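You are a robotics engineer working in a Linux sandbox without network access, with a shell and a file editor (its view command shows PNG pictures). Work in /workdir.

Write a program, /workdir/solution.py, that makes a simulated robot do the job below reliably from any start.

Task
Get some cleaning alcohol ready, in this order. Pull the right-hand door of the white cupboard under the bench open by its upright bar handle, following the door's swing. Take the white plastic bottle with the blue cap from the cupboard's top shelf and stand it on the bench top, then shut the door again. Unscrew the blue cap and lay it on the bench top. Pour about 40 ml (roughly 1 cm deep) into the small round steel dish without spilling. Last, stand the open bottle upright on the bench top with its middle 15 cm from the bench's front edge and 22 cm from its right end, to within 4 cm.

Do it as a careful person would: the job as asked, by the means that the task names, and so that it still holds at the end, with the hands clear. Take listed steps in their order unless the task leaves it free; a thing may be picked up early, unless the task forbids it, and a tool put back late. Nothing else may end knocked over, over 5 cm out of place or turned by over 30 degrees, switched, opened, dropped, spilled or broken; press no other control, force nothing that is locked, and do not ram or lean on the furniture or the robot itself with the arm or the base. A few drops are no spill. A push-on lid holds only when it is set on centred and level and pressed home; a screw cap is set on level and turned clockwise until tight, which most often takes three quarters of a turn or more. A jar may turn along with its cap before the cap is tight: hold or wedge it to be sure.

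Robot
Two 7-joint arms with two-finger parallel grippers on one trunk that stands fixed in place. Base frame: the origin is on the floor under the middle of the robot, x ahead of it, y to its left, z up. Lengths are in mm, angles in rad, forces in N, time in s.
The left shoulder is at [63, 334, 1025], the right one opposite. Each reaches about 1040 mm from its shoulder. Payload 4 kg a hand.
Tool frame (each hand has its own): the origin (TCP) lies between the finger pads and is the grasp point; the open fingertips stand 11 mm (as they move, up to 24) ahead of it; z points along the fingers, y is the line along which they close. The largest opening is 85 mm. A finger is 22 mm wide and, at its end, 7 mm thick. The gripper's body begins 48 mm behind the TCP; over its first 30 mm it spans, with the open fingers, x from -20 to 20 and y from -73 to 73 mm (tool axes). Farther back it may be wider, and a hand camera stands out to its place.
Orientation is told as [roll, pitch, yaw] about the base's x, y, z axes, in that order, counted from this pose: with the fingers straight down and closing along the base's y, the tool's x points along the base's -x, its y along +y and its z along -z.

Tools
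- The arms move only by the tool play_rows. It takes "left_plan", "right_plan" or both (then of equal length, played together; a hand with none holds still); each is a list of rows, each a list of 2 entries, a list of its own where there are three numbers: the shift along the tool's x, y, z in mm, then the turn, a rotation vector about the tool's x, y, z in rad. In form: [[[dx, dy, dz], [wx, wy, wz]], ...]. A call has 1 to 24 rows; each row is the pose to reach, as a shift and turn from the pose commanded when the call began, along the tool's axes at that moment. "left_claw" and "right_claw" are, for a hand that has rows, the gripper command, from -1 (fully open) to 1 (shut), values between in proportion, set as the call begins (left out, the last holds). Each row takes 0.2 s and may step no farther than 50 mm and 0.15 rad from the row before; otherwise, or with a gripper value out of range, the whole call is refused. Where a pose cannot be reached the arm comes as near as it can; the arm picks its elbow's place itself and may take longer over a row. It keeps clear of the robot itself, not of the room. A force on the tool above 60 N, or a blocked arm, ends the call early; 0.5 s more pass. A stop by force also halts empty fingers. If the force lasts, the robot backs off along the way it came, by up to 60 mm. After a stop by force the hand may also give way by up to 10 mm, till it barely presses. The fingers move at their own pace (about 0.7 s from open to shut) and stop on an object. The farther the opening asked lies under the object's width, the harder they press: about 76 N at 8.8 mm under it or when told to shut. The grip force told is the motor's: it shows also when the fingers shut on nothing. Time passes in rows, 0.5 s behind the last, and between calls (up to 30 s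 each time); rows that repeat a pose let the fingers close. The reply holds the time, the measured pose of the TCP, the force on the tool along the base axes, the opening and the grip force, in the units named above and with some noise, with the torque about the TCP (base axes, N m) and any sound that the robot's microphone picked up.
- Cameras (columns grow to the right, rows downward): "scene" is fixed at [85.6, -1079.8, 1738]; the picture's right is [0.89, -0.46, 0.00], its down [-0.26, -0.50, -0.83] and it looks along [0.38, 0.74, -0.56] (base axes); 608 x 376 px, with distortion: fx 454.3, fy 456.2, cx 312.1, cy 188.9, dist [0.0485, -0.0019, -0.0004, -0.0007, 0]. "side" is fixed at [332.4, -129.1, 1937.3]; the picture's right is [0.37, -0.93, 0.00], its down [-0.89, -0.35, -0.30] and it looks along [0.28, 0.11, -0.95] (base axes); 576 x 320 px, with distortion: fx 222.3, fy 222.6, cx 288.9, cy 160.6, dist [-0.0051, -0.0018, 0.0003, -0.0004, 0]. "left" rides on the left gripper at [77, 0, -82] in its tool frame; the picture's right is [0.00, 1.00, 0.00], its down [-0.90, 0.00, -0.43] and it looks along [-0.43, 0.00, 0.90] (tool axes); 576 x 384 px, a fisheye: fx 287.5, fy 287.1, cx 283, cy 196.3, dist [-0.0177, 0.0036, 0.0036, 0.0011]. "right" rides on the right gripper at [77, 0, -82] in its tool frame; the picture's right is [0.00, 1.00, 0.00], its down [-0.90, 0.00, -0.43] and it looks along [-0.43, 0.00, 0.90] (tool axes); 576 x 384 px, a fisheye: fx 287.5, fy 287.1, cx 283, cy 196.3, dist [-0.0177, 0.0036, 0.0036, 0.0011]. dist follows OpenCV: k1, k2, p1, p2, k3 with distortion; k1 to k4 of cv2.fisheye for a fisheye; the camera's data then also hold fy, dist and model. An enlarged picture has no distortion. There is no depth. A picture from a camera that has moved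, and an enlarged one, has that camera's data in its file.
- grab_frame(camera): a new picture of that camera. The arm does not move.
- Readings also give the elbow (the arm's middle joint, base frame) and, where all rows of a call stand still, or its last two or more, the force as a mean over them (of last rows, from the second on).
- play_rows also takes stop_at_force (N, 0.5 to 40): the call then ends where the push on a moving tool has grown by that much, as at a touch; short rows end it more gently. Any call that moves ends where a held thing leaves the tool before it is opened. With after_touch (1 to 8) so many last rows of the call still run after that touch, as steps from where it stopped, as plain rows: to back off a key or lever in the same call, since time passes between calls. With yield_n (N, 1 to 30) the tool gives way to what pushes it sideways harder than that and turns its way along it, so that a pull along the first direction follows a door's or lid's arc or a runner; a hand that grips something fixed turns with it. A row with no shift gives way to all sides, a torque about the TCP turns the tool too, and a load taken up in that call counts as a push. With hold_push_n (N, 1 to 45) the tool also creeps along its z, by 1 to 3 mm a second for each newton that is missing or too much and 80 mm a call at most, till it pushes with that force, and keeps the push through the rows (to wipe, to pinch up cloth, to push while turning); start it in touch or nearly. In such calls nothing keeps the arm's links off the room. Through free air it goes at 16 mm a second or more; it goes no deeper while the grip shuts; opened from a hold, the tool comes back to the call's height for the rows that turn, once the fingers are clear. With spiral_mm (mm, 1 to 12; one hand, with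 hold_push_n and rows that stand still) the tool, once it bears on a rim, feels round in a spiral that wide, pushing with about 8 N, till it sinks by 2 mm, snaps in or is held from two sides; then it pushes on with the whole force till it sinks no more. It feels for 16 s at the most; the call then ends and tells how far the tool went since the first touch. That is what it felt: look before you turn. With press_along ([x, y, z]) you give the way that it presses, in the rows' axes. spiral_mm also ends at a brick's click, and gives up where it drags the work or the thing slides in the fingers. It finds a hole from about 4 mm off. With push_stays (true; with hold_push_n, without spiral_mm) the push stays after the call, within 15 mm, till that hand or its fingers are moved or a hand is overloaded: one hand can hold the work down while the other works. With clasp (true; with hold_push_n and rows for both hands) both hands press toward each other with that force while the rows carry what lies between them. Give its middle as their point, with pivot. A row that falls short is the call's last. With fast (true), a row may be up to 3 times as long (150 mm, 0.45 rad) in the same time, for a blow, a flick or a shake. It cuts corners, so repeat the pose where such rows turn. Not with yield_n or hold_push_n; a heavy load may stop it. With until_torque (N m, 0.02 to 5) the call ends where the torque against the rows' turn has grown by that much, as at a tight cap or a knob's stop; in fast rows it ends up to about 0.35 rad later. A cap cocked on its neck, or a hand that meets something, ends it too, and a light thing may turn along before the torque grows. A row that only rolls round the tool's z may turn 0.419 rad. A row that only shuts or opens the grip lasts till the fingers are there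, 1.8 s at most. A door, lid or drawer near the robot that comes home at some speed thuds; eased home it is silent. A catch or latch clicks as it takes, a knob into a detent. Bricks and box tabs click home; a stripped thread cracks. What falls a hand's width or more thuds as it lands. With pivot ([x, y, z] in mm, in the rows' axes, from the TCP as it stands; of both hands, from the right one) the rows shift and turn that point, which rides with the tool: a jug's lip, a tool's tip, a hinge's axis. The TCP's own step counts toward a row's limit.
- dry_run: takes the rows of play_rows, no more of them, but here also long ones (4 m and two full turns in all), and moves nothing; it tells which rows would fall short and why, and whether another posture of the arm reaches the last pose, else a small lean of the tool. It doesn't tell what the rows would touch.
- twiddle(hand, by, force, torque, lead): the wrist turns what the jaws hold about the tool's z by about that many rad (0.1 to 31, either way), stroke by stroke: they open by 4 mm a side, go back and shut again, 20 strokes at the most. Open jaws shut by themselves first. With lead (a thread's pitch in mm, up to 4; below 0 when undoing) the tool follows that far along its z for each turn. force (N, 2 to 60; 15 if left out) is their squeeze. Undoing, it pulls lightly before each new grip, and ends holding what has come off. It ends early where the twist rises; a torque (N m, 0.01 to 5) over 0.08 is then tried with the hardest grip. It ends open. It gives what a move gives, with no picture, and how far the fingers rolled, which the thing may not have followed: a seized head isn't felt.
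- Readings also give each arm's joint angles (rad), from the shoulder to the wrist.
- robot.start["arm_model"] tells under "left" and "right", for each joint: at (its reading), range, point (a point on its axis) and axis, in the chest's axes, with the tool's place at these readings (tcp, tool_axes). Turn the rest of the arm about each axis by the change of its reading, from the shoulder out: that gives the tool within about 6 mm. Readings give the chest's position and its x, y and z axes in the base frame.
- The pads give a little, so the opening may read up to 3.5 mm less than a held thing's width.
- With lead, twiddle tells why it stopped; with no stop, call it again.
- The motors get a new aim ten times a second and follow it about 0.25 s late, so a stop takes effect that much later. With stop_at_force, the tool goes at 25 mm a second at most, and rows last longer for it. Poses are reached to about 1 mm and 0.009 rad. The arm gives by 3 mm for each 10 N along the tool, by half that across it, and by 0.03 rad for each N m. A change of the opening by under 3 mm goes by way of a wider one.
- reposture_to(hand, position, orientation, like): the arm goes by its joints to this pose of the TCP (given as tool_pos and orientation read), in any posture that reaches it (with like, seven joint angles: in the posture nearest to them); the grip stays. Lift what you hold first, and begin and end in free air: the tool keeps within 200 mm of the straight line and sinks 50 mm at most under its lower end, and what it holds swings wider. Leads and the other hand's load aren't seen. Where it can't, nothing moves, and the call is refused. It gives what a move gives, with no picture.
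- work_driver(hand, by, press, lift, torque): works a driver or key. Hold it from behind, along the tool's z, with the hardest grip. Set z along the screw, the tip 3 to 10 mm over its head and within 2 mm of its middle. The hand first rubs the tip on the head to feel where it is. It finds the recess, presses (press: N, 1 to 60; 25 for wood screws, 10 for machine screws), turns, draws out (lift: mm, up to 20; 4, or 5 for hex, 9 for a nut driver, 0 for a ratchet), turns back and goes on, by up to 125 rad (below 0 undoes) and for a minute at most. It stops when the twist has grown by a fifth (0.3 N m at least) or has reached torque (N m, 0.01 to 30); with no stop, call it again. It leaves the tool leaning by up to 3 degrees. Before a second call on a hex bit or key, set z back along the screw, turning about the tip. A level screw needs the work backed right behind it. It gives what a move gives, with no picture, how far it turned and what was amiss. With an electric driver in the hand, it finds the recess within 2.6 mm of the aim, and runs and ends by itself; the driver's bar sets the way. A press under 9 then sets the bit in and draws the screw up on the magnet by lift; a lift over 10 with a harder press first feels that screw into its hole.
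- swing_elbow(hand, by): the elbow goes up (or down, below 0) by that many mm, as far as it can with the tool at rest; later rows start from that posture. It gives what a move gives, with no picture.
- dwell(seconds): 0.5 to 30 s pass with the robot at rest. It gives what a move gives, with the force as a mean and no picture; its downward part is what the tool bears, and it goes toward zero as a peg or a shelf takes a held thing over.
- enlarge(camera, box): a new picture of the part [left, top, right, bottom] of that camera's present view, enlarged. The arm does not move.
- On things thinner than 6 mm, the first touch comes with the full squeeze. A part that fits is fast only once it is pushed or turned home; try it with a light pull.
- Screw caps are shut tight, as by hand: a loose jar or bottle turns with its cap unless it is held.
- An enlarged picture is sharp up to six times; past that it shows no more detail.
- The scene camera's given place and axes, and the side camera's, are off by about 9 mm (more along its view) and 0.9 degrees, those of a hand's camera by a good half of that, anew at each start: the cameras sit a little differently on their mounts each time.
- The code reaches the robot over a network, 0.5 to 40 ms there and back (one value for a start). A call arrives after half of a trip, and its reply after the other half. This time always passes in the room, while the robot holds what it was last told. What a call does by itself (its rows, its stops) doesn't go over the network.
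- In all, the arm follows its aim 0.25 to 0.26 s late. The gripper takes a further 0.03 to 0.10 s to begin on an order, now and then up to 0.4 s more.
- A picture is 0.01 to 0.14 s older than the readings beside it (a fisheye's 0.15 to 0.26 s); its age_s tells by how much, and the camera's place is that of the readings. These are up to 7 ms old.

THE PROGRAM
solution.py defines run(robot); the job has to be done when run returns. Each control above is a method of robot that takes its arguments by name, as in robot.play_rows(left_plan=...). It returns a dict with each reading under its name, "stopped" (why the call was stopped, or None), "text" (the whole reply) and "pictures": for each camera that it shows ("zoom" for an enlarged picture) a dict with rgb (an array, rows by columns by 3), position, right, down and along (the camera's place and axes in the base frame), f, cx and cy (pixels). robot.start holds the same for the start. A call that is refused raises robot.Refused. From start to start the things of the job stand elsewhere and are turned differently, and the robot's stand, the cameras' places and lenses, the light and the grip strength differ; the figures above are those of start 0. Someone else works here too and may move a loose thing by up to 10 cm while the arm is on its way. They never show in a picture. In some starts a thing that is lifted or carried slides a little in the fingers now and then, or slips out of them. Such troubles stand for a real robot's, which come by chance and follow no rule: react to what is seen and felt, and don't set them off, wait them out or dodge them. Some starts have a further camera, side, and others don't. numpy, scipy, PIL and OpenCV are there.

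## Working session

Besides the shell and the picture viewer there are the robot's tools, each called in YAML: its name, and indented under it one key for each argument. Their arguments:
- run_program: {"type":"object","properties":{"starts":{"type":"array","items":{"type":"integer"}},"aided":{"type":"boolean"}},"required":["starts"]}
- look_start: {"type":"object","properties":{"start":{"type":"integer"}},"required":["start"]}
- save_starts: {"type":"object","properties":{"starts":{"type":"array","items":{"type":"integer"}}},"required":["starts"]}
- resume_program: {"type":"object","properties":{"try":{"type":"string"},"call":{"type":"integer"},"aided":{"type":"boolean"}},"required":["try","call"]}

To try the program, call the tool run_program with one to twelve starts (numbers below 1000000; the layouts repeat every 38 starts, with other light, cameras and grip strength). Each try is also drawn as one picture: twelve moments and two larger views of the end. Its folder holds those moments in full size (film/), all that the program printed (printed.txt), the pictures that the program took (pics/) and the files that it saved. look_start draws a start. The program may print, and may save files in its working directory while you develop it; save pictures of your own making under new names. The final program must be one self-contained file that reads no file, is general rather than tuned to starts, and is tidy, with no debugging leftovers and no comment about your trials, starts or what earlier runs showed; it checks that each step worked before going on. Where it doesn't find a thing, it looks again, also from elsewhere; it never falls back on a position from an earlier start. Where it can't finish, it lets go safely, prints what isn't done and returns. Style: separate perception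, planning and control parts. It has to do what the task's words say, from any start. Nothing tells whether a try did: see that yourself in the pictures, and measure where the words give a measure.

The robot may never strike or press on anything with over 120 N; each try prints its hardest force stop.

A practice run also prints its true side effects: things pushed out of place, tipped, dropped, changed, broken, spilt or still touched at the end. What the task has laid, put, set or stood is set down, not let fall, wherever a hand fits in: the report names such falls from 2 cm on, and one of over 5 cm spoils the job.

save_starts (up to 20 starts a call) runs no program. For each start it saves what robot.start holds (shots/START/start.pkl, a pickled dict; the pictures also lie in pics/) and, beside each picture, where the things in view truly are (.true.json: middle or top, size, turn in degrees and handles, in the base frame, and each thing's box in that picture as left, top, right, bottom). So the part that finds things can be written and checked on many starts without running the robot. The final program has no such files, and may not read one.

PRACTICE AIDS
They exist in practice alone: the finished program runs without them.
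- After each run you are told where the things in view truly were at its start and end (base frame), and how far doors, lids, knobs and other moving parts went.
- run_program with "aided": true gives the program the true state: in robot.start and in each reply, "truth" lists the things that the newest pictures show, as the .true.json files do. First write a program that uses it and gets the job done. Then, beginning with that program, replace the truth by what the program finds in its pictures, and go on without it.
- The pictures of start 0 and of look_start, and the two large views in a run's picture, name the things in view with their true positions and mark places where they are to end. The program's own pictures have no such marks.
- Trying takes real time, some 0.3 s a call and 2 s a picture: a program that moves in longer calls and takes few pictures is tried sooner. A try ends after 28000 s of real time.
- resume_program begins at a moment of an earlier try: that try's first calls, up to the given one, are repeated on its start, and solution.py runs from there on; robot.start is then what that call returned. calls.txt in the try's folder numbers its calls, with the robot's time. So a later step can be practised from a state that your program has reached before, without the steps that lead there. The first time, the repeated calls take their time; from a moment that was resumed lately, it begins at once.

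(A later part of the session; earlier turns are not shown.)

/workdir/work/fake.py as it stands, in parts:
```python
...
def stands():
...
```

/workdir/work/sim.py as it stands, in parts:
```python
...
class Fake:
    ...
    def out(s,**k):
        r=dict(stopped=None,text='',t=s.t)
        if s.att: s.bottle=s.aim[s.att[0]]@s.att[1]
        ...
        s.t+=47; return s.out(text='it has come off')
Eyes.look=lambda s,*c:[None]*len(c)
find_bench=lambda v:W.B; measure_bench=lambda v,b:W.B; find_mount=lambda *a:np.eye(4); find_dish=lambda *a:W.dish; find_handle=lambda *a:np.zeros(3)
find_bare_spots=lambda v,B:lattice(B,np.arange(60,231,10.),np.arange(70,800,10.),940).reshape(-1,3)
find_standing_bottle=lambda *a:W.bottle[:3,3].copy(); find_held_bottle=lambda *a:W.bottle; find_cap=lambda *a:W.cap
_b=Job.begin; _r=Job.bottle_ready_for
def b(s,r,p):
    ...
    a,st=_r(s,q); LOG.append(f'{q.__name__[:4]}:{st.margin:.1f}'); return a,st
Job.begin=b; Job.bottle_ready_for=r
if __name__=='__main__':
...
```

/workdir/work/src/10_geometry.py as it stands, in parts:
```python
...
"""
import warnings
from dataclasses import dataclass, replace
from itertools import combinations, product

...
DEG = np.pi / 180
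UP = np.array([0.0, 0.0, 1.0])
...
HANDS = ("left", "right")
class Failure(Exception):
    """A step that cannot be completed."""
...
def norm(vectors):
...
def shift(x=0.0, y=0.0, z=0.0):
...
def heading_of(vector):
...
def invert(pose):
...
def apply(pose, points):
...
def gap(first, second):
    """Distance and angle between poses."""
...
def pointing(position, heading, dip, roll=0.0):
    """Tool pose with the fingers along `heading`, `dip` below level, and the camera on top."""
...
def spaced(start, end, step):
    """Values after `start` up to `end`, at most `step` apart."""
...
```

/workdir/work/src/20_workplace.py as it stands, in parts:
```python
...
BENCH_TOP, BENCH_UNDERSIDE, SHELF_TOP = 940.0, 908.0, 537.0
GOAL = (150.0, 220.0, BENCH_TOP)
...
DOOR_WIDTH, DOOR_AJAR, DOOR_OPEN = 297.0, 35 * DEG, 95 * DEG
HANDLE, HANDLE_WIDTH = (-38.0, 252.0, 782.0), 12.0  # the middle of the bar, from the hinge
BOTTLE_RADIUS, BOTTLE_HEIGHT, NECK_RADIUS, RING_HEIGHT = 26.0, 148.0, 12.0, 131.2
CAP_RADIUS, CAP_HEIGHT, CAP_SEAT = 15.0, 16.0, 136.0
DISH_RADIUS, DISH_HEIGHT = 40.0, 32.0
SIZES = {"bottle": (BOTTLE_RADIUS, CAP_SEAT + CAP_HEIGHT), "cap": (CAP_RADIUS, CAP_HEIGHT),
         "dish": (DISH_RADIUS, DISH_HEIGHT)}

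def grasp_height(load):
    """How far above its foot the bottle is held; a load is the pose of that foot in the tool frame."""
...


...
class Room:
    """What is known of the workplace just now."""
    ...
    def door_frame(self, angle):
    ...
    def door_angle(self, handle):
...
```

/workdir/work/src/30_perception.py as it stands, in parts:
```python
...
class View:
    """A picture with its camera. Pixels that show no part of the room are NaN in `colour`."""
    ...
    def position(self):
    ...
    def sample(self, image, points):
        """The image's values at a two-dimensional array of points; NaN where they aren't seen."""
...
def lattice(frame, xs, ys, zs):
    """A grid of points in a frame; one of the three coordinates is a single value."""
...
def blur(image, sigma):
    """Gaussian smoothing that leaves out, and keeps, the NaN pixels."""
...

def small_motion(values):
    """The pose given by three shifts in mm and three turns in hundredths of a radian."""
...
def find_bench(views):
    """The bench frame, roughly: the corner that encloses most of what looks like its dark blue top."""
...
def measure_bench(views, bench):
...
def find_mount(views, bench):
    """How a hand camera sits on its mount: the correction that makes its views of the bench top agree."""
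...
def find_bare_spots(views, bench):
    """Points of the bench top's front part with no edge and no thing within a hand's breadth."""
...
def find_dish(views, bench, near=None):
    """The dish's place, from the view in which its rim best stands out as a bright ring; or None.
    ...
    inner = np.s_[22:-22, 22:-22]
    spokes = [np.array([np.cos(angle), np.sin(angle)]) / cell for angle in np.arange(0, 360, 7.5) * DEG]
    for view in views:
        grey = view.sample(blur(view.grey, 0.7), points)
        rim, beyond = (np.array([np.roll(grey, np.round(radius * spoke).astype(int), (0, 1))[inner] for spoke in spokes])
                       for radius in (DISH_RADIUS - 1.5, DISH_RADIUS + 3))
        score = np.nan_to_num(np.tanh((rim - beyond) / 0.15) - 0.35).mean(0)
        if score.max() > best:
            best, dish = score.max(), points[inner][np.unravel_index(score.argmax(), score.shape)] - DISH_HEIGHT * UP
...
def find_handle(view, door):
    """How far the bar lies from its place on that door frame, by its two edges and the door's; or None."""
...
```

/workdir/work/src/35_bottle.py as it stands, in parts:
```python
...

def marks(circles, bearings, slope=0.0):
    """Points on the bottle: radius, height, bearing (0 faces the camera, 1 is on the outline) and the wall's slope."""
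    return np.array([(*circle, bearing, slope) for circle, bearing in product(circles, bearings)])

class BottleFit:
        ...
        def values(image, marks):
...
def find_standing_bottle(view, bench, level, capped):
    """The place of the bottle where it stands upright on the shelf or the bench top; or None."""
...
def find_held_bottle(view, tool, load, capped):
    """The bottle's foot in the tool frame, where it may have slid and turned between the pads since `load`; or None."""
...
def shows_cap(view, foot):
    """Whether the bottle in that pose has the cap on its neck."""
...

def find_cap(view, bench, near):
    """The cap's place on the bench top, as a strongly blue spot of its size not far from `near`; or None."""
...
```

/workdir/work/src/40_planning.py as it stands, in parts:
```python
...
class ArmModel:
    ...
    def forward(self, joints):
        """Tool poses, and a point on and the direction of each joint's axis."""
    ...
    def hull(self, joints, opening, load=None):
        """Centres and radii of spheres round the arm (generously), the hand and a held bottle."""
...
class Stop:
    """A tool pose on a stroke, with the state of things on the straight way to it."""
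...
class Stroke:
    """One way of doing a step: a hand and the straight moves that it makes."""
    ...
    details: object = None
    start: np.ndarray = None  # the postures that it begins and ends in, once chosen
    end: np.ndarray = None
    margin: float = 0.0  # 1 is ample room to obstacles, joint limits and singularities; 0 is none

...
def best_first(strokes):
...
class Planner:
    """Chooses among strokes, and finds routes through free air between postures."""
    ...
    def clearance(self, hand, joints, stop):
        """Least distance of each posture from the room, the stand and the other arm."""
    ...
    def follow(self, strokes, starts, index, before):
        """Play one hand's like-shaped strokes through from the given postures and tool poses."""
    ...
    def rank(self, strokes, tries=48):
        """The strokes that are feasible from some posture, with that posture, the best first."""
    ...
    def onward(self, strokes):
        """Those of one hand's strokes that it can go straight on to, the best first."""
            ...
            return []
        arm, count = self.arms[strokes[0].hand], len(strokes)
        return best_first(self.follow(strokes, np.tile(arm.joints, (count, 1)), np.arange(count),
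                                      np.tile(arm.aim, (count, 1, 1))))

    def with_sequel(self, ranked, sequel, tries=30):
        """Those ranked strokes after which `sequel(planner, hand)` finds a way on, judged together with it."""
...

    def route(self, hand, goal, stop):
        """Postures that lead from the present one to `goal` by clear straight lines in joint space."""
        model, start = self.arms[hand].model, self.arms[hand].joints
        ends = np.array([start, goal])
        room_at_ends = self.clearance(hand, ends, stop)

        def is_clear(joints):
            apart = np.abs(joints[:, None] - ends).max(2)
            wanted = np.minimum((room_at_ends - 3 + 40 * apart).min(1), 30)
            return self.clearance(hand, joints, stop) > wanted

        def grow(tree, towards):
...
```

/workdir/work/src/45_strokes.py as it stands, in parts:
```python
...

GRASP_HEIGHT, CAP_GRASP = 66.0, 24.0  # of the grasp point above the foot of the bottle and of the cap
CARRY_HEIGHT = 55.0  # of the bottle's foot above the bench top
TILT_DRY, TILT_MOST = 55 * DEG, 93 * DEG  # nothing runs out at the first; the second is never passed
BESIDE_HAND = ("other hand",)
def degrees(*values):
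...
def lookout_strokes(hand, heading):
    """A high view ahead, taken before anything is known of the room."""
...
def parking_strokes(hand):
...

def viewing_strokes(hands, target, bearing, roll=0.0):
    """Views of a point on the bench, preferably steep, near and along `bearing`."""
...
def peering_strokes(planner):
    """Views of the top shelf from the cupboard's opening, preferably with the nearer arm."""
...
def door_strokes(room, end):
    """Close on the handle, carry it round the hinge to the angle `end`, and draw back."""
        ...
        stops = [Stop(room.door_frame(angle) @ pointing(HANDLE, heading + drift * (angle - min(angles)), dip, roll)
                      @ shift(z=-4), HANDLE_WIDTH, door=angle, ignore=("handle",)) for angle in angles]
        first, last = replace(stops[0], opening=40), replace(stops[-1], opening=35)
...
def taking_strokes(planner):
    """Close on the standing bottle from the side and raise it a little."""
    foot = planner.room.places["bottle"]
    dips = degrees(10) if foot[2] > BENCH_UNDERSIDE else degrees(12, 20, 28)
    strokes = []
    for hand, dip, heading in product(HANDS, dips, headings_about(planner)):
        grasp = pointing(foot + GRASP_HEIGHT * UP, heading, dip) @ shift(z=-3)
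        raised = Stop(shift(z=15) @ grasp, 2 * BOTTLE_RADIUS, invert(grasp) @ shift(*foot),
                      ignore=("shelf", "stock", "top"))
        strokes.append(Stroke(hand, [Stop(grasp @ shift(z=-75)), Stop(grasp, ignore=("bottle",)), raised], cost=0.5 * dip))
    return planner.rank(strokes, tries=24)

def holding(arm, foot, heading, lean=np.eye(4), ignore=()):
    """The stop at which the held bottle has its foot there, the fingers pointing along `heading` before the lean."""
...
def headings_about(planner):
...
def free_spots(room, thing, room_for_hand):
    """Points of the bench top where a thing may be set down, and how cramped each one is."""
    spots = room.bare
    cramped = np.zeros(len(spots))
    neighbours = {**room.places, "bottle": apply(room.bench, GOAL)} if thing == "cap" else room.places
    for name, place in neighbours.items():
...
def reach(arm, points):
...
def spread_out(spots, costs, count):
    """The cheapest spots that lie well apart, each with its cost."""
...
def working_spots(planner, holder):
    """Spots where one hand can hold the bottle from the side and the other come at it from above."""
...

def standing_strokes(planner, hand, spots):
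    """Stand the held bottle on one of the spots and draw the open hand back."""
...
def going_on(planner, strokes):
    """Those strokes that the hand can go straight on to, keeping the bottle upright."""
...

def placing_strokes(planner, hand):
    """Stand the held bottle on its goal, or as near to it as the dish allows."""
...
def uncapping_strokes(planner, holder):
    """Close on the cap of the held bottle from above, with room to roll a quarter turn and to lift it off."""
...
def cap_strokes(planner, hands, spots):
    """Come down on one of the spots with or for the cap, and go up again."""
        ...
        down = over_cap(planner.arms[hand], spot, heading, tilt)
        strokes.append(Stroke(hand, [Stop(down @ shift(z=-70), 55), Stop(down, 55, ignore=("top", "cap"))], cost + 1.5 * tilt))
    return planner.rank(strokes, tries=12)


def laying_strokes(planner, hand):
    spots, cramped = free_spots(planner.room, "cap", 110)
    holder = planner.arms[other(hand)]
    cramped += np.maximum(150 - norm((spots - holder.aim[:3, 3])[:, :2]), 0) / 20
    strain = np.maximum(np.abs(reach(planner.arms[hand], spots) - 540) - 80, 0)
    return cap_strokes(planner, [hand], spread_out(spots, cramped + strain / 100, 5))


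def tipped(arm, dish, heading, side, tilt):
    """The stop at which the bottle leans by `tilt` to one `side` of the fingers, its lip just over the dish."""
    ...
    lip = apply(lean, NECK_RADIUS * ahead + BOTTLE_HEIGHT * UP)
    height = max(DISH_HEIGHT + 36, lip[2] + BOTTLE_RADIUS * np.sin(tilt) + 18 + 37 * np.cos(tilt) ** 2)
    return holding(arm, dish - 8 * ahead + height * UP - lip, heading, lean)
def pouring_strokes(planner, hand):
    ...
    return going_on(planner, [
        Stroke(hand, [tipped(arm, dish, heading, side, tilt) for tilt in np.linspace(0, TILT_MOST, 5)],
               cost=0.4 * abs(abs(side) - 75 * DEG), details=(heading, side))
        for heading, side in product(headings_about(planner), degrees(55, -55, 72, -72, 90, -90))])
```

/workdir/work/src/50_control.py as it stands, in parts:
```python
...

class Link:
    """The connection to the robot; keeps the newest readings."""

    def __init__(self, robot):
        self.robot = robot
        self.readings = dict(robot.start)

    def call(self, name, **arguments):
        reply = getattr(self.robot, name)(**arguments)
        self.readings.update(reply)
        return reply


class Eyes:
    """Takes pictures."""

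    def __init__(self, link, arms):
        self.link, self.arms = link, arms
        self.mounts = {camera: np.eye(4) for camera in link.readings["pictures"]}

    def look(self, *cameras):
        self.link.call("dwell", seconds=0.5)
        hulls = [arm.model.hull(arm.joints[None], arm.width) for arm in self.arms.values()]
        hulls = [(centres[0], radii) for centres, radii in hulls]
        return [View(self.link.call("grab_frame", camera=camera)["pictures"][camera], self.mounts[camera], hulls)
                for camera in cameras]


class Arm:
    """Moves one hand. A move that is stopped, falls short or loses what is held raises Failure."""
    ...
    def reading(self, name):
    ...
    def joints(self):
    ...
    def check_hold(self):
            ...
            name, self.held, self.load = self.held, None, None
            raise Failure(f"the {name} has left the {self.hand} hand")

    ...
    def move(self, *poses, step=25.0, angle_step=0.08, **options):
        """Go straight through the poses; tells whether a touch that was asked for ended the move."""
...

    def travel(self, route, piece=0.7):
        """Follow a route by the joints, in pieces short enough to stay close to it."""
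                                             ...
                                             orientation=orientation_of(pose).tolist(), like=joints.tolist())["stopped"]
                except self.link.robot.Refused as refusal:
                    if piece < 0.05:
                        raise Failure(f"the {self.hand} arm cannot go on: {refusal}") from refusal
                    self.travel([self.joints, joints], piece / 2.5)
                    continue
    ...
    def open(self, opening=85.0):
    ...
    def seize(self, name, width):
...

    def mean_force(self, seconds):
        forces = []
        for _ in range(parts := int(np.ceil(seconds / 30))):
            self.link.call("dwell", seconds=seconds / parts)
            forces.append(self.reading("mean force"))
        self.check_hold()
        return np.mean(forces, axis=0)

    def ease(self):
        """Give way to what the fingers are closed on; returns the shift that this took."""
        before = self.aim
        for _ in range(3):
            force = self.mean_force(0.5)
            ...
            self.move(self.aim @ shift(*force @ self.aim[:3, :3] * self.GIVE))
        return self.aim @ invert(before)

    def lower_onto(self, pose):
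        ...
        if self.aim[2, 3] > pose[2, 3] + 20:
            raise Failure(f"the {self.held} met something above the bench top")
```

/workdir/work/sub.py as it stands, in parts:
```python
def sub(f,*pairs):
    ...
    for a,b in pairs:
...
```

```bash
cd /workdir && python3 - <<'EOF'
exec(open('/workdir/work/sub.py').read())
f='/workdir/work/src/35_bottle.py'; s=open(f).read()
s=s[:s.index('def find_cap')]+'''def find_cap(view, near):
    """The cap's place on the bench top, as a spot of its size that is bluer than all round it; or None."""
    cell = 2.0
    ticks = np.arange(-300, 301, cell)
    points = lattice(shift(*near[:2]), ticks, ticks, BENCH_TOP + 0.7 * CAP_HEIGHT)
    colour = blur(view.sample(view.colour, points), 1.5)
    inside, outside = (circles(colour, (CAP_RADIUS + change) / cell, 12) for change in (-6, 8))
    red, green, blue = np.moveaxis(np.nan_to_num(inside - outside), -1, 0)
    score = np.sort(np.minimum(blue - red, 3 * (blue - green)), 0)[2:7].mean(0) - norm((points - near)[..., :2]) / 1000
    place = points[np.unravel_index(blur(score, 2).argmax(), score.shape)]
    return np.r_[place[:2], BENCH_TOP] if score.max() > 0.4 else None


'''
open(f,'w').write(s)
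sub('30_perception.py',('''def small_motion(values):''','''def circles(image, radius, count):
    """For each pixel, the image's values at so many points of a circle round it; these lie along the first axis."""
    angles = np.arange(count) * 2 * np.pi / count
    return np.array([np.roll(image, (round(radius * np.cos(angle)), round(radius * np.sin(angle))), (0, 1)) for angle in angles])


def small_motion(values):'''),
('''    spokes = [np.array([np.cos(angle), np.sin(angle)]) / cell for angle in np.arange(0, 360, 7.5) * DEG]
''',''),
('''        rim, beyond = (np.array([np.roll(grey, np.round(radius * spoke).astype(int), (0, 1))[inner] for spoke in spokes])
                       for radius in (DISH_RADIUS - 1.5, DISH_RADIUS + 3))
        score = np.nan_to_num(np.tanh((rim - beyond) / 0.15) - 0.35).mean(0)
''','''        rim, beyond = (circles(grey, (DISH_RADIUS + change) / cell, 48) for change in (-1.5, 3))
        score = np.nan_to_num(np.tanh((rim - beyond) / 0.15) - 0.35).mean(0)[inner]
'''))
sub('35_bottle.py',('def marks(circles, bearings, slope=0.0):','def marks(rings, bearings, slope=0.0):'),
('[(*circle, bearing, slope) for circle, bearing in product(circles, bearings)]','[(*ring, bearing, slope) for ring, bearing in product(rings, bearings)]'))

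sub('10_geometry.py',('import warnings\n','import warnings\nfrom contextlib import suppress\n'))

sub('40_planning.py',('''    def route(self, hand, goal, stop):
        """Postures that lead from the present one to `goal` by clear straight lines in joint space."""
        model, start = self.arms[hand].model, self.arms[hand].joints
        ends = np.array([start, goal])
        room_at_ends = self.clearance(hand, ends, stop)

        def is_clear(joints):
            apart = np.abs(joints[:, None] - ends).max(2)
            wanted = np.minimum((room_at_ends - 3 + 40 * apart).min(1), 30)
            return self.clearance(hand, joints, stop) > wanted
''','''    def route(self, hand, goal, upright):
        """Postures that lead from the present one to `goal` by clear straight lines in joint space; or None.

        A held bottle gets room to slide in the fingers on the way, and is kept about `upright` if asked.
        """
        arm = self.arms[hand]
        model, start, ends = arm.model, arm.joints, np.array([arm.joints, goal])
        loads = [None] if arm.load is None else [arm.load, arm.load @ shift(z=-40)]

        def room(joints):
            return np.min([self.clearance(hand, joints, Stop(arm.aim, arm.width, load)) for load in loads], axis=0)

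        room_at_ends = room(ends)

        def is_clear(joints):
            apart = np.abs(joints[:, None] - ends).max(2)
            clear = room(joints) > np.minimum((room_at_ends - 3 + 40 * apart).min(1), 30)
            if upright and arm.load is not None:
                clear &= (model.forward(joints)[0] @ arm.load)[:, 2, 2] > np.cos(30 * DEG)
            return clear
'''))

sub('45_strokes.py',
('''GRASP_HEIGHT, CAP_GRASP = 66.0, 24.0  # of the grasp point above the foot of the bottle and of the cap
''','''CAP_GRASP = 24.0  # of the grasp point above the cap's foot
'''),
('TILT_DRY, TILT_MOST = 55 * DEG, 93 * DEG','TILT_DRY, TILT_MOST = 58 * DEG, 93 * DEG'),
('''    """Close on the standing bottle from the side and raise it a little."""
    foot = planner.room.places["bottle"]
    dips = degrees(10) if foot[2] > BENCH_UNDERSIDE else degrees(12, 20, 28)
    strokes = []
    for hand, dip, heading in product(HANDS, dips, headings_about(planner)):
        grasp = pointing(foot + GRASP_HEIGHT * UP, heading, dip) @ shift(z=-3)
        raised = Stop(shift(z=15) @ grasp, 2 * BOTTLE_RADIUS, invert(grasp) @ shift(*foot),
                      ignore=("shelf", "stock", "top"))
        strokes.append(Stroke(hand, [Stop(grasp @ shift(z=-75)), Stop(grasp, ignore=("bottle",)), raised], cost=0.5 * dip))
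''','''    """Come up to the standing bottle by stages, close on it from the side and raise it a little."""
    foot, strokes = planner.room.places["bottle"], []
    height, dips, rises = (66, degrees(10), (120, 0)) if on_bench(foot) else (58, degrees(12, 20, 28), (0,))
    for hand, dip, heading in product(HANDS, dips, headings_about(planner)):
        grasp = pointing(foot + height * UP, heading, dip) @ shift(z=-3)
        stages = [Stop(shift(z=rise) @ grasp @ shift(z=-75)) for rise in rises]
        stages += [Stop(grasp @ shift(z=-short), ignore=("bottle",)) for short in (35, 0)]
        raised = Stop(shift(z=15) @ grasp, 2 * BOTTLE_RADIUS, invert(grasp) @ shift(*foot),
                      ignore=("shelf", "stock", "top"))
        strokes.append(Stroke(hand, [*stages, raised], cost=0.5 * dip))
'''),
('''    cramped = np.zeros(len(spots))
''','''    cramped = np.maximum(120 - apply(invert(room.bench), spots)[:, :2].min(1), 0) / 130
'''),
('''def standing_strokes(planner, hand, spots):''','''def nearby_spots(planner, hand):
    spots, cramped = free_spots(planner.room, "bottle", 70)
    return spread_out(spots, cramped + 1 + norm(spots - planner.arms[hand].aim[:3, 3]) / 200, 6)


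def standing_strokes(planner, hand, spots):'''),
('''cost + 1.5 * tilt))
    return planner.rank(strokes, tries=12)
''','''cost + 1.5 * tilt))
    return strokes
'''),
('''def laying_strokes(planner, hand):
''','''def laying_strokes(planner, hand):
    """Lay the cap down out of the way, if possible after a straight carry over the bench."""
'''),
('''    return cap_strokes(planner, [hand], spread_out(spots, cramped + strain / 100, 5))
''','''    carry = norm(spots - planner.arms[hand].aim[:3, 3])
    strokes = cap_strokes(planner, [hand], spread_out(spots, cramped + strain / 100 + carry / 2000, 5))
    level = planner.arms[hand].aim[2, 3]
    straight = [replace(stroke, stops=[Stop(shift(z=level - stroke.poses[0][2, 3]) @ stroke.poses[0], 2 * CAP_RADIUS),
                                       *stroke.stops], cost=stroke.cost - 0.5) for stroke in strokes]
    return best_first(planner.onward(straight) + planner.rank(strokes, tries=12))
'''),
('18 + 37 * np.cos(tilt) ** 2)','18 + 42 * np.cos(tilt))'),
('np.linspace(0, TILT_MOST, 5)]','np.r_[0, 0.5, np.linspace(TILT_DRY, TILT_MOST, 6)]]'),
('degrees(55, -55, 72, -72, 90, -90)','degrees(45, -45, 58, -58, 72, -72)'),
)

sub('40_planning.py',('''        arm, count = self.arms[strokes[0].hand], len(strokes)
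        return best_first(self.follow(strokes, np.tile(arm.joints, (count, 1)), np.arange(count),
                                      np.tile(arm.aim, (count, 1, 1))))
''','''        arm, count = self.arms[strokes[0].hand], len(strokes)
        feasible = self.follow(strokes, np.tile(arm.joints, (count, 1)), np.arange(count), np.tile(arm.aim, (count, 1, 1)))
        return best_first(replace(stroke, start=None) for stroke in feasible)
'''),
('''    start: np.ndarray = None  # the postures that it begins and ends in, once chosen
    end: np.ndarray = None
''','''    start: np.ndarray = None  # the posture to begin in; None if the hand goes straight there from where it is
    end: np.ndarray = None  # the posture that it ends in
'''))

sub('50_control.py',('''class Link:
    """The connection to the robot; keeps the newest readings."""

    def __init__(self, robot):
        self.robot = robot
        self.readings = dict(robot.start)

    def call(self, name, **arguments):
        reply = getattr(self.robot, name)(**arguments)
        self.readings.update(reply)
        return reply
''','''class Refusal(Failure):
    """A call that the robot has refused."""


class Loss(Failure):
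    """A held thing has left the fingers."""

    def __init__(self, name, position):
        super().__init__(f"the {name} has slipped out of the hand")
        self.name, self.position = name, position


class Link:
    """The connection to the robot; keeps the newest readings and counts the clicks heard."""

    def __init__(self, robot):
        self.robot = robot
        self.readings = dict(robot.start)
        self.clicks = 0

    def call(self, name, **arguments):
        try:
            reply = getattr(self.robot, name)(**arguments)
        except self.robot.Refused as refusal:
            raise Refusal(f"{name} was refused: {refusal}") from refusal
        self.readings.update(reply)
        self.clicks += "click" in reply["text"]
        return reply
'''),
('''    """Takes pictures."""
''','''    """Takes pictures with the hand cameras."""
'''),
('''{camera: np.eye(4) for camera in link.readings["pictures"]}

    def look(self, *cameras):
        self.link.call("dwell", seconds=0.5)
        hulls = [arm.model.hull(arm.joints[None], arm.width) for arm in self.arms.values()]
        hulls = [(centres[0], radii) for centres, radii in hulls]
        return [View(self.link.call("grab_frame", camera=camera)["pictures"][camera], self.mounts[camera], hulls)
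                for camera in cameras]
''','''{hand: np.eye(4) for hand in HANDS}

    def look(self, hand):
        self.link.call("dwell", seconds=0.5)  # a picture is older than its readings, so the hand must be at rest
        hulls = [arm.model.hull(arm.joints[None], arm.width) for arm in self.arms.values()]
        picture = self.link.call("grab_frame", camera=hand)["pictures"][hand]
        return View(picture, self.mounts[hand], [(centres[0], radii) for centres, radii in hulls])
'''),
('''            raise Failure(f"the {name} has left the {self.hand} hand")''','''            raise Loss(name, self.pose[:3, 3])'''),
('''                except self.link.robot.Refused as refusal:
                    if piece < 0.05:
                        raise Failure(f"the {self.hand} arm cannot go on: {refusal}") from refusal
''','''                except Refusal:
                    if piece < 0.05:
                        raise
'''),
('''        """Give way to what the fingers are closed on; returns the shift that this took."""
        before = self.aim
''','''        """Give way to what the fingers are closed on."""
'''),
('''        return self.aim @ invert(before)
''',''),
('''    def mean_force(self, seconds):
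        forces = []
        for _ in range(parts := int(np.ceil(seconds / 30))):
            self.link.call("dwell", seconds=seconds / parts)
            forces.append(self.reading("mean force"))
        self.check_hold()
        return np.mean(forces, axis=0)
''','''    def mean_force(self, seconds):
        self.link.call("dwell", seconds=seconds)
        self.check_hold()
        return self.reading("mean force")
'''),
('''            raise Failure(f"the {self.held} met something above the bench top")''','''            self.move(shift(z=20) @ self.aim, step=5)
            raise Failure(f"the {self.held} met something above the bench top")'''))
sub('20_workplace.py',('''def grasp_height(load):''','''def on_bench(place):
    return place[2] > BENCH_UNDERSIDE


def grasp_height(load):'''))
EOF
cat > work/src/38_dose.py <<'EOF'
class Scales:
    """Tells how much has run out of the bottle, from noisy weighings at growing tilts."""

    NEWTONS_PER_ML = 0.79 * 9.81e-3
    ML_PER_RADIAN = 518.0  # what runs out as the bottle is tipped on from where it begins to pour

    def __init__(self):
        self.weighings = []

    def note(self, tilt, seconds, upward_force):
        self.weighings.append((tilt, seconds, upward_force / self.NEWTONS_PER_ML))

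    def fit(self):
        """The tilt at which pouring began, and the reading before that."""
        tilts, seconds, readings = np.array(self.weighings).T
        onsets = np.linspace(tilts[0], tilts[-1], 500)
        tares = readings - self.ML_PER_RADIAN * np.maximum(tilts - onsets[:, None], 0)
        tare = np.average(tares, axis=1, weights=seconds)
        best = np.argmin((tares - tare[:, None]) ** 2 @ seconds)
        return onsets[best], tare[best]

    def poured(self):
        return self.ML_PER_RADIAN * (self.weighings[-1][0] - self.fit()[0])

    def confirmed(self, upward_force):
        """The amount poured, unless a last weighing with the bottle raised again belies it."""
        weighed = upward_force / self.NEWTONS_PER_ML - self.fit()[1]
        return self.poured() if abs(weighed - self.poured()) < 13 else max(weighed, 0.0)


EOF
cat > work/src/60_job.py <<'EOF'
# ======================================================================================
# The job
# ======================================================================================

DOSE = 40.0  # ml


class Job:
    """The steps of the job. Each one takes things up as it finds them, so it can be tried again."""

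    def __init__(self, robot):
        self.link = Link(robot)
        self.arms = {hand: Arm(self.link, hand) for hand in HANDS}
        self.eyes = Eyes(self.link, self.arms)
        self.room = Room()
        self.planner = Planner(self.arms, self.room)
        self.capped = True
        self.cap_dropped = False
        self.poured = 0.0

    def steps(self):
        return [("find the bench and the dish", self.survey),
                ("open the cupboard door", lambda: self.swing_door(DOOR_OPEN)),
                ("stand the bottle on the bench", self.fetch_bottle),
                ("shut the cupboard door", lambda: self.swing_door(0.0)),
                ("unscrew the cap", self.unscrew_cap),
                ("lay the cap on the bench", self.lay_cap),
                ("pour the alcohol", self.pour),
                ("stand the open bottle in its place", self.place_bottle),
                ("draw the hands clear", self.park)]

    # ---- moving about

    def holder(self, name):
        return next((arm for arm in self.arms.values() if arm.held == name), None)

    def free_hands(self):
        return [hand for hand, arm in self.arms.items() if not arm.held]

    def begin(self, ranked, purpose):
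        """Bring a hand to the first stop of the best stroke that it can get to."""
        for stroke in ranked[:8]:
            arm = self.arms[stroke.hand]
            if stroke.start is None:
                arm.carry(stroke.poses[0])
                return stroke, arm
            route = self.planner.route(stroke.hand, stroke.start, upright=not self.capped)
            if route:
                arm.travel(route)
                if np.abs(arm.joints - stroke.start).max() < 0.15 or self.planner.onward([stroke]):
                    return stroke, arm
        raise Failure(f"no clear way to {purpose}")

    def park(self):
        for hand in self.free_hands():
            strokes = parking_strokes(hand)
            if gap(self.arms[hand].aim, strokes[0].poses[0])[0] > 20:
                self.begin(self.planner.rank(strokes), "draw the hand clear")[1].open()

    def view_of(self, target, hands, bearing, roll=0.0):
        """A picture of a point on the bench, taken from about that bearing in the bench's frame."""
        strokes = viewing_strokes(hands, target, heading_of(self.room.bench[:3, 0]) + bearing, roll)
        return self.eyes.look(self.begin(self.planner.rank(strokes, tries=12), "look at the bench")[1].hand)

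    def seek(self, name):
        """Look for a thing on the bench from one side after another, and note where it is."""
        bench = self.room.bench
        last = self.room.places.get(name, apply(bench, (140, 500, BENCH_TOP)))
        find = {"dish": lambda view: find_dish([view], bench),
                "bottle": lambda view: find_standing_bottle(view, bench, BENCH_TOP, self.capped),
                "cap": lambda view: find_cap(view, last)}[name]
        for bearing in degrees(0, 50, -50):
            place = find(self.view_of(last, self.free_hands(), bearing))
            if place is not None:
                self.room.places[name] = place
                return self.park()
        raise Failure(f"the {name} is not to be seen on the bench")

    # ---- the bench

    def survey(self):
        """Find the bench from afar; then, from close by, true the hand cameras and measure it."""
        self.room.bench, overviews, close_ups = None, [], []
        for heading in degrees(0, 40, -40):
            for hand in HANDS:
                self.begin(self.planner.rank(lookout_strokes(hand, heading)), "look for the bench")
            overviews += [self.eyes.look(hand) for hand in HANDS]
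            self.room.bench = find_bench(overviews)
            if self.room.bench is not None:
                break
        else:
            raise Failure("the bench is not to be seen")
        for hand in HANDS:
            views = [self.view_of(apply(self.room.bench, (110, along, BENCH_TOP)), [hand], bearing * DEG, roll * DEG)
                     for along, bearing, roll in ((480, -35, 0), (380, -25, 80), (220, 25, -80), (150, 35, 0))]
            self.eyes.mounts[hand] = find_mount(views, self.room.bench)
            for view in views:
                view.pose = view.stated @ self.eyes.mounts[hand]
            close_ups += views
            self.park()
        self.room.bench = measure_bench(close_ups, self.room.bench)
        self.room.bare = find_bare_spots(close_ups, self.room.bench)
        dish = find_dish(close_ups, self.room.bench)
        if dish is None:
            self.seek("dish")
        else:
            self.room.places["dish"] = dish

    # ---- the door

    def swing_door(self, angle):
        """Take the door to that angle by its handle, with a new grasp on the way."""
        if min(self.room.door, angle) + 10 * DEG < DOOR_AJAR < max(self.room.door, angle) - 10 * DEG:
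            self.carry_handle(DOOR_AJAR)
        self.carry_handle(angle)

    def carry_handle(self, angle):
        self.park()
        stroke, arm = self.begin(self.planner.rank(door_strokes(self.room, angle), tries=24), "reach the handle")
        _, grasp, *arc, clear = stroke.poses
        arm.open(45)
        offset = find_handle(self.eyes.look(arm.hand), self.room.door_frame(self.room.door))
        if arm.move(grasp if offset is None else shift(*offset) @ grasp, step=5, stop_at_force=10):
            raise Failure("the hand met something on its way to the handle")
        arm.seize("handle", HANDLE_WIDTH)  # where the bar is too faint to see, this tells whether it is there
        arm.ease()
        misfit, clicks = shift(*arm.aim[:3, 3] - grasp[:3, 3]), self.link.clicks
        try:
            arm.move(*[misfit @ pose for pose in arc[:-1]], step=8)
            arm.move(misfit @ arc[-1], step=3)
        finally:
            self.room.door = self.room.door_angle(apply(invert(misfit) @ arm.pose, (0, 0, HANDLE_GRASP)))
        if angle == 0 and self.link.clicks == clicks:
            if not arm.move(shift(*15 * self.room.bench[:3, 0]) @ arm.aim, step=1, stop_at_force=6):
                raise Failure("the door has not come home")
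        arm.open(35)
        arm.move(misfit @ clear, step=15)
        offset = find_handle(self.eyes.look(arm.hand), self.room.door_frame(self.room.door))
        if offset is not None and norm(offset) > 12:
            raise Failure("the door has not stayed where it was put")

    # ---- the bottle

    def see_bottle(self, hand, level):
        return find_standing_bottle(self.eyes.look(hand), self.room.bench, level, self.capped)

    def seek_bottle(self):
        """Find the standing bottle: on the bench if it has got there, else on the shelf."""
        self.park()
        if "bottle" in self.room.places and on_bench(self.room.places["bottle"]):
            return self.seek("bottle")
        stroke, arm = self.begin(self.planner.rank(peering_strokes(self.planner)), "look into the cupboard")
        for pose in stroke.poses:
            arm.move(pose)
            foot = self.see_bottle(arm.hand, SHELF_TOP)
            if foot is not None:
                self.room.places["bottle"] = foot
                return None
        raise Failure("the bottle is not to be seen on the shelf")

    def take_bottle(self, sequel):
        """Pick the bottle up in a way that lets `sequel` follow, looking again at each stage."""
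        for _ in range(4):
            planned = self.room.places["bottle"]
            ranked = self.planner.with_sequel(taking_strokes(self.planner), sequel)
            if not ranked or ranked[0].margin < 0.3:
                self.park()
                ranked = self.planner.with_sequel(taking_strokes(self.planner), sequel)
            stroke, arm = self.begin(ranked, "take the bottle")
            arm.open()
            first, *stages, raised = stroke.stops
            for stage in stages:
                foot = self.see_bottle(arm.hand, planned[2])
                if foot is None or norm(foot - planned) > 12:
                    break
                self.room.places["bottle"] = foot
                arm.carry(shift(*foot - planned) @ stage.pose)
            else:
                arm.seize("bottle", 2 * BOTTLE_RADIUS)
                arm.load = raised.load
                del self.room.places["bottle"]
                arm.move(shift(z=15) @ arm.aim, step=5)
                return arm
            arm.carry(first.pose)
            if foot is None:
                self.seek_bottle()
            else:
                self.room.places["bottle"] = foot
        raise Failure("the bottle is never where it was seen")

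    def watch_load(self, arm):
        """See how the bottle lies in the fingers now."""
        view = self.eyes.look(arm.hand)
        arm.check_hold()
        load = find_held_bottle(view, arm.pose, arm.load, self.capped)
        if load is None:
            raise Failure("the bottle is not to be seen in the hand")
        arm.load = load
        return view

    def start_with_bottle(self, sequel, purpose):
        """Begin the best stroke of `sequel` with the bottle in hand; takes a new grasp if need be."""
        for _ in range(3):
            arm = self.holder("bottle") or self.take_bottle(sequel)
            self.watch_load(arm)
            ranked = sequel(self.planner, arm.hand)
            if not on_bench(arm.aim[:3, 3]) or ranked and grasp_height(arm.load) < HIGHEST_GRASP:
                return self.begin(ranked, purpose)
            self.set_bottle_aside()
            self.park()
        raise Failure(f"no grasp of the bottle serves to {purpose}")

    def stand_bottle(self, stroke, arm):
        """Carry out a standing stroke that has been begun, and see that the bottle stands."""
        spot, heading = stroke.details
        arm.carry(holding(arm, spot + CARRY_HEIGHT * UP, heading).pose)
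        self.watch_load(arm)
        arm.carry(holding(arm, spot + (DISH_HEIGHT + 8) * UP, heading).pose)
        arm.lower_onto(holding(arm, spot, heading).pose)
        self.room.places["bottle"] = spot
        arm.open()
        arm.carry(arm.aim @ shift(z=-75))
        foot = self.see_bottle(arm.hand, BENCH_TOP)
        if foot is None:
            self.seek_bottle()
        else:
            self.room.places["bottle"] = foot

    def set_bottle_aside(self):
        self.stand_bottle(*self.begin(resting_strokes(self.planner, self.holder("bottle").hand), "set the bottle down"))

    def fetch_bottle(self):
        if self.holder("bottle"):
            self.watch_load(self.holder("bottle"))
        else:
            self.seek_bottle()
            if on_bench(self.room.places["bottle"]):
                return
            stroke, arm = self.start_with_bottle(leaving_strokes, "leave the cupboard")
            arm.carry(stroke.poses[1])
            self.watch_load(arm)
        self.set_bottle_aside()

    def bottle_in_place(self):
        return "bottle" in self.room.places and norm(self.room.places["bottle"] - apply(self.room.bench, GOAL)) < 30

    def place_bottle(self):
        if not self.holder("bottle"):
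            self.seek_bottle()
        if not self.bottle_in_place():
            self.stand_bottle(*self.start_with_bottle(placing_strokes, "stand it in its place"))
        if not self.bottle_in_place():
            raise Failure("the bottle stands too far from its place")

    # ---- the cap

    def unscrew_cap(self):
        if self.capped:
            self.park()
            self.seek("dish")
            self.twist_cap()
        holder = self.holder("bottle")
        if holder and shows_cap(self.watch_load(holder), holder.pose @ holder.load):
            self.capped = True
            self.room.places.pop("cap", None)
            raise Failure("the cap is still on the bottle")

    def twist_cap(self):
        """Hold the bottle in one hand; turn the cap off with the other and lift it."""
        offer, holder = self.start_with_bottle(offering_strokes, "hold the bottle ready")
        holder.carry(*offer.poses[1:])
        self.watch_load(holder)
        planned = holder.aim @ holder.load
        stroke, arm = self.begin(uncapping_strokes(self.planner, holder.hand), "reach the cap")
        arm.open(55)
        self.watch_load(holder)
        if arm.move(*holder.pose @ holder.load @ invert(planned) @ stroke.poses[:2], step=5, stop_at_force=8):
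            raise Failure("the hand met something on its way to the cap")
        arm.seize("cap", 2 * CAP_RADIUS)
        arm.ease()
        self.capped = False
        arm.unscrew()
        arm.move(arm.aim @ shift(z=-45), step=5)

    def take_cap(self):
        planned = self.room.places["cap"]
        strokes = cap_strokes(self.planner, self.free_hands(), [(planned, 0)])
        stroke, arm = self.begin(self.planner.rank(strokes, tries=12), "take the cap")
        arm.open(55)
        place = find_cap(self.eyes.look(arm.hand), planned)
        if place is None or norm(place - planned) > 25:
            raise Failure("the cap is not where it was seen")
        above, down = shift(*place - planned) @ stroke.poses
        if arm.move(above, shift(z=2) @ down, step=5, stop_at_force=5):
            raise Failure("the hand met something on its way to the cap")
        arm.seize("cap", 2 * CAP_RADIUS)
        del self.room.places["cap"]
        arm.carry(above)

    def lay_cap(self):
        if not self.holder("cap"):
            self.seek("cap")
            if not self.cap_dropped:
                return
            self.cap_dropped = False
            self.take_cap()
        stroke, arm = self.begin(laying_strokes(self.planner, self.holder("cap").hand), "lay the cap down")
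        *_, above, down = stroke.poses
        arm.carry(above, shift(z=DISH_HEIGHT + 12) @ down)
        arm.lower_onto(down)
        self.room.places["cap"] = np.r_[apply(arm.aim, (0, 0, CAP_GRASP))[:2], BENCH_TOP]
        arm.open(55)
        arm.carry(above)
        place = find_cap(self.eyes.look(arm.hand), self.room.places["cap"])
        if place is None:
            raise Failure("the cap does not lie where it was put")
        self.room.places["cap"] = place

    # ---- pouring

    def pour(self):
        """Tip the bottle over the dish a little at a time, weighing what has gone."""
        self.park()
        if self.poured > DOSE - 7:
            return
        stroke, arm = self.start_with_bottle(pouring_strokes, "pour")
        scales, tilt = Scales(), TILT_DRY

        def poses(*tilts):
            return [tipped(arm, self.room.places["dish"], *stroke.details, angle).pose for angle in tilts]

        def weigh(seconds):
            scales.note(tilt, seconds, arm.mean_force(seconds)[2])

        arm.carry(*poses(0))
        self.watch_load(arm)
        arm.carry(*poses(*spaced(0, tilt, 10 * DEG)))
        weigh(30)
        try:
            while (missing := DOSE - self.poured - scales.poured()) > 2 and tilt < TILT_MOST:
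                self.check_aim(arm)
                tilt = min(tilt + 2.5 * DEG, tilt + 0.75 * missing / Scales.ML_PER_RADIAN, TILT_MOST)
                arm.move(*poses(tilt), step=5, angle_step=0.015)
                weigh(12)
                if scales.poured() > 6:
                    weigh(30)
        finally:
            self.poured += scales.poured()
            if arm.held:
                arm.carry(*poses(*spaced(tilt, TILT_DRY, 7 * DEG)))
                self.poured += scales.confirmed(arm.mean_force(30)[2]) - scales.poured()
                arm.carry(*poses(*spaced(TILT_DRY, 0, 10 * DEG)))
        if self.poured <= DOSE - 7:
            raise Failure(f"only {self.poured:.0f} ml have run out")

    def check_aim(self, arm):
        dish = find_dish([self.watch_load(arm)], self.room.bench, near=self.room.places["dish"])
        if dish is None:
            raise Failure("the dish is not under the bottle")
        self.room.places["dish"] = dish

    # ---- trouble

    def recover(self, failure):
        """Note where a lost thing will be, draw the empty hands back, and see whether the dish has been moved."""
        if isinstance(failure, Loss) and failure.name in SIZES:
            self.room.places[failure.name] = np.r_[failure.position[:2], BENCH_TOP if on_bench(failure.position) else SHELF_TOP]
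            self.cap_dropped |= failure.name == "cap"
        for hand, arm in self.arms.items():
            if arm.held in (None, "handle"):
                arm.open(min(arm.width + 35, 85))
                for stroke in backing_strokes(self.planner, hand)[:1]:
                    arm.carry(*stroke.poses)
        if "dish" in self.room.places:
            with suppress(Failure):
                self.seek("dish")

    def persist(self, step, tries):
        failure = None
        for _ in range(tries):
            try:
                if failure:
                    print(f"Trying again: {failure}.")
                    self.recover(failure)
                return step()
            except Failure as newest:
                failure = newest
        raise failure

    def let_go(self):
        """Set down what is held and draw the hands clear, as far as that can be done."""
        for name, put_down in (("handle", lambda: self.recover(None)), ("cap", self.lay_cap), ("bottle", self.set_bottle_aside)):
            with suppress(Failure):
                self.persist(lambda: self.holder(name) and put_down(), tries=2)
        with suppress(Failure):
            self.persist(self.park, tries=2)


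def run(robot):
    job = Job(robot)
    steps = job.steps()
    try:
        while steps:
            job.persist(steps[0][1], tries=5)
            steps.pop(0)
        print(f"Done; about {job.poured:.0f} ml were poured.")
    except Failure as failure:
        print(f"Giving up: {failure}. Not done: {'; '.join(name for name, _ in steps)}.")
        job.let_go()
EOF
python3 - <<'EOF'
exec(open('/workdir/work/sub.py').read())
sub('50_control.py',('''    def travel(self, route, piece=0.7):''','''    def carry(self, *poses):
        """Go straight through the poses at a pace that suits an open bottle."""
        self.move(*poses, step=15, angle_step=0.05)

    def travel(self, route, piece=0.7):'''),
('''    def mean_force(self, seconds):''','''    def unscrew(self):
        """Turn the held cap until it is off its thread."""
        self.held = None
        for _ in range(3):
            told = self.link.call("twiddle", hand=self.hand, by=-12, force=40, lead=-3)["text"]
            self.aim = self.pose
            if "come off" in told:
                self.held = "cap"
                return self.check_hold()
        raise Failure("the cap does not come off")

    def mean_force(self, seconds):'''))
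sub('45_strokes.py',('''CAP_GRASP = 24.0  # of the grasp point above the cap's foot
''','''HANDLE_GRASP = 4.0  # of the grasp point short of the bar's middle
CAP_GRASP = 24.0  # of the grasp point above the cap's foot
HIGHEST_GRASP = 85.0  # of the grasp point above the bottle's foot; beyond it the pads are near the shoulder
'''),
("@ shift(z=-4), HANDLE_WIDTH, door=angle, ignore=(\"handle\",)) for angle in angles]","@ shift(z=-HANDLE_GRASP), HANDLE_WIDTH, door=angle, ignore=(\"handle\",)) for angle in angles]"),
('''def viewing_strokes(''','''def backing_strokes(planner, hand):
    """Draw the empty hand straight back from whatever it is close to, the farther the better."""
    arm, passed = planner.arms[hand], ("handle", "top", *SIZES, *BESIDE_HAND)
    return planner.onward([Stroke(hand, [Stop(arm.aim @ shift(z=-distance), arm.width, ignore=passed)], cost=-distance)
                           for distance in (75, 40)])


def viewing_strokes('''),
('''def placing_strokes(planner, hand):''','''def resting_strokes(planner, hand):
    """Stand the held bottle where it can be taken again, if possible after a straight carry."""
    spots = [spot for holder in HANDS for spot in working_spots(planner, holder)]
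    straight = on_bench(planner.arms[hand].aim[:3, 3]) and going_on(
        planner, standing_strokes(planner, hand, spots + nearby_spots(planner, hand)))
    return straight or planner.rank(standing_strokes(planner, hand, spots), tries=12)


def placing_strokes(planner, hand):'''))
sub('./sim.py',("Eyes.look=lambda s,*c:[None]*len(c)","class V: stated=np.eye(4)\nEyes.look=lambda s,*c:V()"),
("find_dish=lambda *a:W.dish","shows_cap=lambda *a:False; find_dish=lambda *a,**k:W.dish"),
("find_held_bottle=lambda *a:W.bottle","find_held_bottle=lambda v,T,*a:invert(T)@W.bottle"),
("_r=Job.bottle_ready_for","_r=0"),("; Job.bottle_ready_for=r",""),("text='',","text='click',"),("*.061","*.07"),
("np.arange(60,231,10.)","np.arange(60,201,10.)"))
EOF
bash work/simall.sh 1
```

```text
8 [251. 244.] H:l0.9 H:r0.6 T:r1.0 leave-cupboard:r1.0 set-down:r1.0 H:r0.9 H:l0.4 T:l0.6 hold-ready:l0.6 C:r1.0 lay-down:r0.9 pour-pour:l0.8 stand-place:l0.4 sim 678 cpu 14
27 [148. 215.] H:l1.0 H:r0.4 T:r1.0 leave-cupboard:r1.0 set-down:r0.4 H:r0.8 H:l0.6 T:r0.6 hold-ready:r1.0 C:l1.0 lay-down:l1.0 pour-pour:r0.9 stand-place:r0.6 sim 653 cpu 11
2 [161. 241.] H:l0.9 H:r0.4 T:r1.0 leave-cupboard:r1.0 set-down:r0.9 H:r0.7 H:l0.9 T:r0.9 hold-ready:r0.9 C:l1.0 lay-down:l1.0 pour-pour:r0.8 stand-place:r0.6 sim 669 cpu 16
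12 [155. 259.] H:l0.9 H:r0.6 T:r0.4 leave-cupboard:r1.0 set-down:r0.4 H:r0.9 H:r0.6 T:l0.6 hold-ready:l0.7 C:r0.8 lay-down:r0.8 pour-pour:l0.9 stand-place:l0.6 sim 650 cpu 10
10 [261. 236.] H:l1.0 H:r0.5 T:r1.0 leave-cupboard:r1.0 set-down:r1.0 H:r0.9 H:l0.9 T:r0.6 hold-ready:r1.0 C:l1.0 lay-down:l1.0 pour-pour:r0.9 stand-place:r0.6 sim 636 cpu 10
26 [141. 266.] H:l0.9 H:r0.6 T:r0.2 leave-cupboard:r1.0 set-down:r1.0 H:r0.9 H:r0.6 T:l1.0 hold-ready:l1.0 C:r1.0 !![lay the cap on the bench: no clear way to lay the cap down] !![lay the cap on the bench: no clear way to lay the cap down] !![lay the cap on the bench: no clear way to lay the cap down] sim 328 cpu 11
3 [181. 216.] H:l1.0 H:r0.6 T:r1.0 leave-cupboard:r1.0 set-down:r1.0 H:r0.9 H:l0.6 T:r0.5 hold-ready:r0.5 C:l0.9 lay-down:l1.0 pour-pour:r0.6 stand-place:r0.6 sim 665 cpu 10
5 [223. 269.] H:l1.0 H:r0.6 T:r0.1 leave-cupboard:r1.0 set-down:r1.0 H:r0.9 H:l0.9 T:r1.0 hold-ready:r1.0 C:l1.0 lay-down:l0.9 pour-pour:r0.8 stand-place:r0.6 sim 670 cpu 14
0 [249. 242.] H:l1.0 H:r0.8 T:r1.0 leave-cupboard:r1.0 set-down:r1.0 H:r1.0 H:r0.8 T:l0.6 hold-ready:l1.0 C:r1.0 lay-down:r1.0 pour-pour:l0.9 stand-place:l0.6 sim 667 cpu 11
7 [224. 233.] H:l1.0 H:r0.6 T:r1.0 leave-cupboard:r1.0 set-down:r1.0 H:r1.0 H:l1.0 T:r0.6 hold-ready:r1.0 C:l1.0 lay-down:l1.0 pour-pour:r0.9 stand-place:r0.6 sim 642 cpu 11
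37 [252. 219.] H:r1.0 H:r1.0 !![stand the bottle on the bench: no clear way to take the bottle] !![stand the bottle on the bench: no clear way to take the bottle] !![stand the bottle on the bench: no clear way to take the bottle] sim 178 cpu 12
1 [263. 225.] H:l1.0 H:r0.9 T:r1.0 leave-cupboard:r1.0 set-down:r1.0 H:r1.0 H:l1.0 T:l0.6 hold-ready:l1.0 C:r1.0 lay-down:r0.7 pour-pour:l0.9 stand-place:l0.6 sim 642 cpu 11
6 [268. 203.] H:r1.0 H:r1.0 T:l0.8 leave-cupboard:l0.8 set-down:l1.0 H:r0.9 H:l1.0 T:r0.6 hold-ready:r1.0 C:l1.0 lay-down:l0.8 set-down:r0.9 T:l0.9 pour-pour:l0.9 stand-place:l0.6 sim 677 cpu 12
24 [242. 255.] H:l1.0 H:r0.4 T:r0.6 leave-cupboard:r1.0 set-down:r1.0 H:r0.9 H:l0.8 T:l0.6 hold-ready:l0.9 C:r1.0 !![lay the cap on the bench: no clear way to lay the cap down] !![lay the cap on the bench: no clear way to lay the cap down] !![lay the cap on the bench: no clear way to lay the cap down] sim 300 cpu 8
```

```bash
cd /workdir && python3 - <<'EOF'
exec(open('/workdir/work/sub.py').read())
sub('45_strokes.py',('''    height, dips, rises = (66, degrees(10), (120, 0)) if on_bench(foot) else (58, degrees(12, 20, 28), (0,))
    for hand, dip, heading in product(HANDS, dips, headings_about(planner)):
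''','''    heights, dips, rises = ((66,), degrees(10), (120, 0)) if on_bench(foot) else ((56, 68), degrees(12, 20, 28), (0,))
    for hand, height, dip, heading in product(HANDS, heights, dips, headings_about(planner)):
'''),("cost=0.5 * dip))","cost=0.5 * dip + height / 80))"))
EOF
cat > /tmp/t9.py <<'EOF'
import sys; sys.argv=['x']; __name__='x'
exec(open('/workdir/work/sim.py').read()); exec(open('/workdir/work/why.py').read())
for i in (26,24):
    W=Fake(i,np.random.default_rng(100+i),False); LOG=[]; job=Job(W)
    for n,(name,step) in enumerate(job.steps()[:5]): step()
    P=job.planner; h=job.holder('cap').hand; print(LOG[-3:],apply(invert(W.B),W.dish),apply(invert(W.B),W.bottle[:3,3]),apply(invert(W.B),P.arms[h].model.shoulder))
    _c=cap_strokes
    def cap_strokes(p,hs,spots):
        print([(apply(invert(W.B),s)[:2].round().tolist(),round(c,2),reach(P.arms[h],s).round()) for s,c in spots]); return _c(p,hs,spots)
    S=laying_strokes(P,h); print(len(S)); cap_strokes=_c
EOF
python3 /tmp/t9.py | sed 's/np.float64//g'
```

```text
['take-bottle:l1.0', 'hold-ready:l1.0', 'reach-cap:r1.0'] [155. 631. 940.] [120.   190.   955.26] [-537.8   85.3 1024.9]
[([60.0, 340.0], (0.89), (650.0)), ([120.0, 360.0], (1.07), (713.0)), ([60.0, 400.0], (1.17), (676.0)), ([120.0, 420.0], (1.34), (738.0)), ([60.0, 460.0], (1.49), (706.0))]
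304
['take-bottle:l0.6', 'hold-ready:l0.9', 'reach-cap:r1.0'] [ 40. 195. 940.] [160.03 120.14 955.26] [-487.17  -63.61 1024.8 ]
[([80.0, 340.0], (1.23), (696.0)), ([120.0, 380.0], (1.49), (752.0)), ([60.0, 400.0], (1.62), (717.0)), ([180.0, 360.0], (1.87), (790.0)), ([120.0, 440.0], (1.89), (789.0))]
0
```

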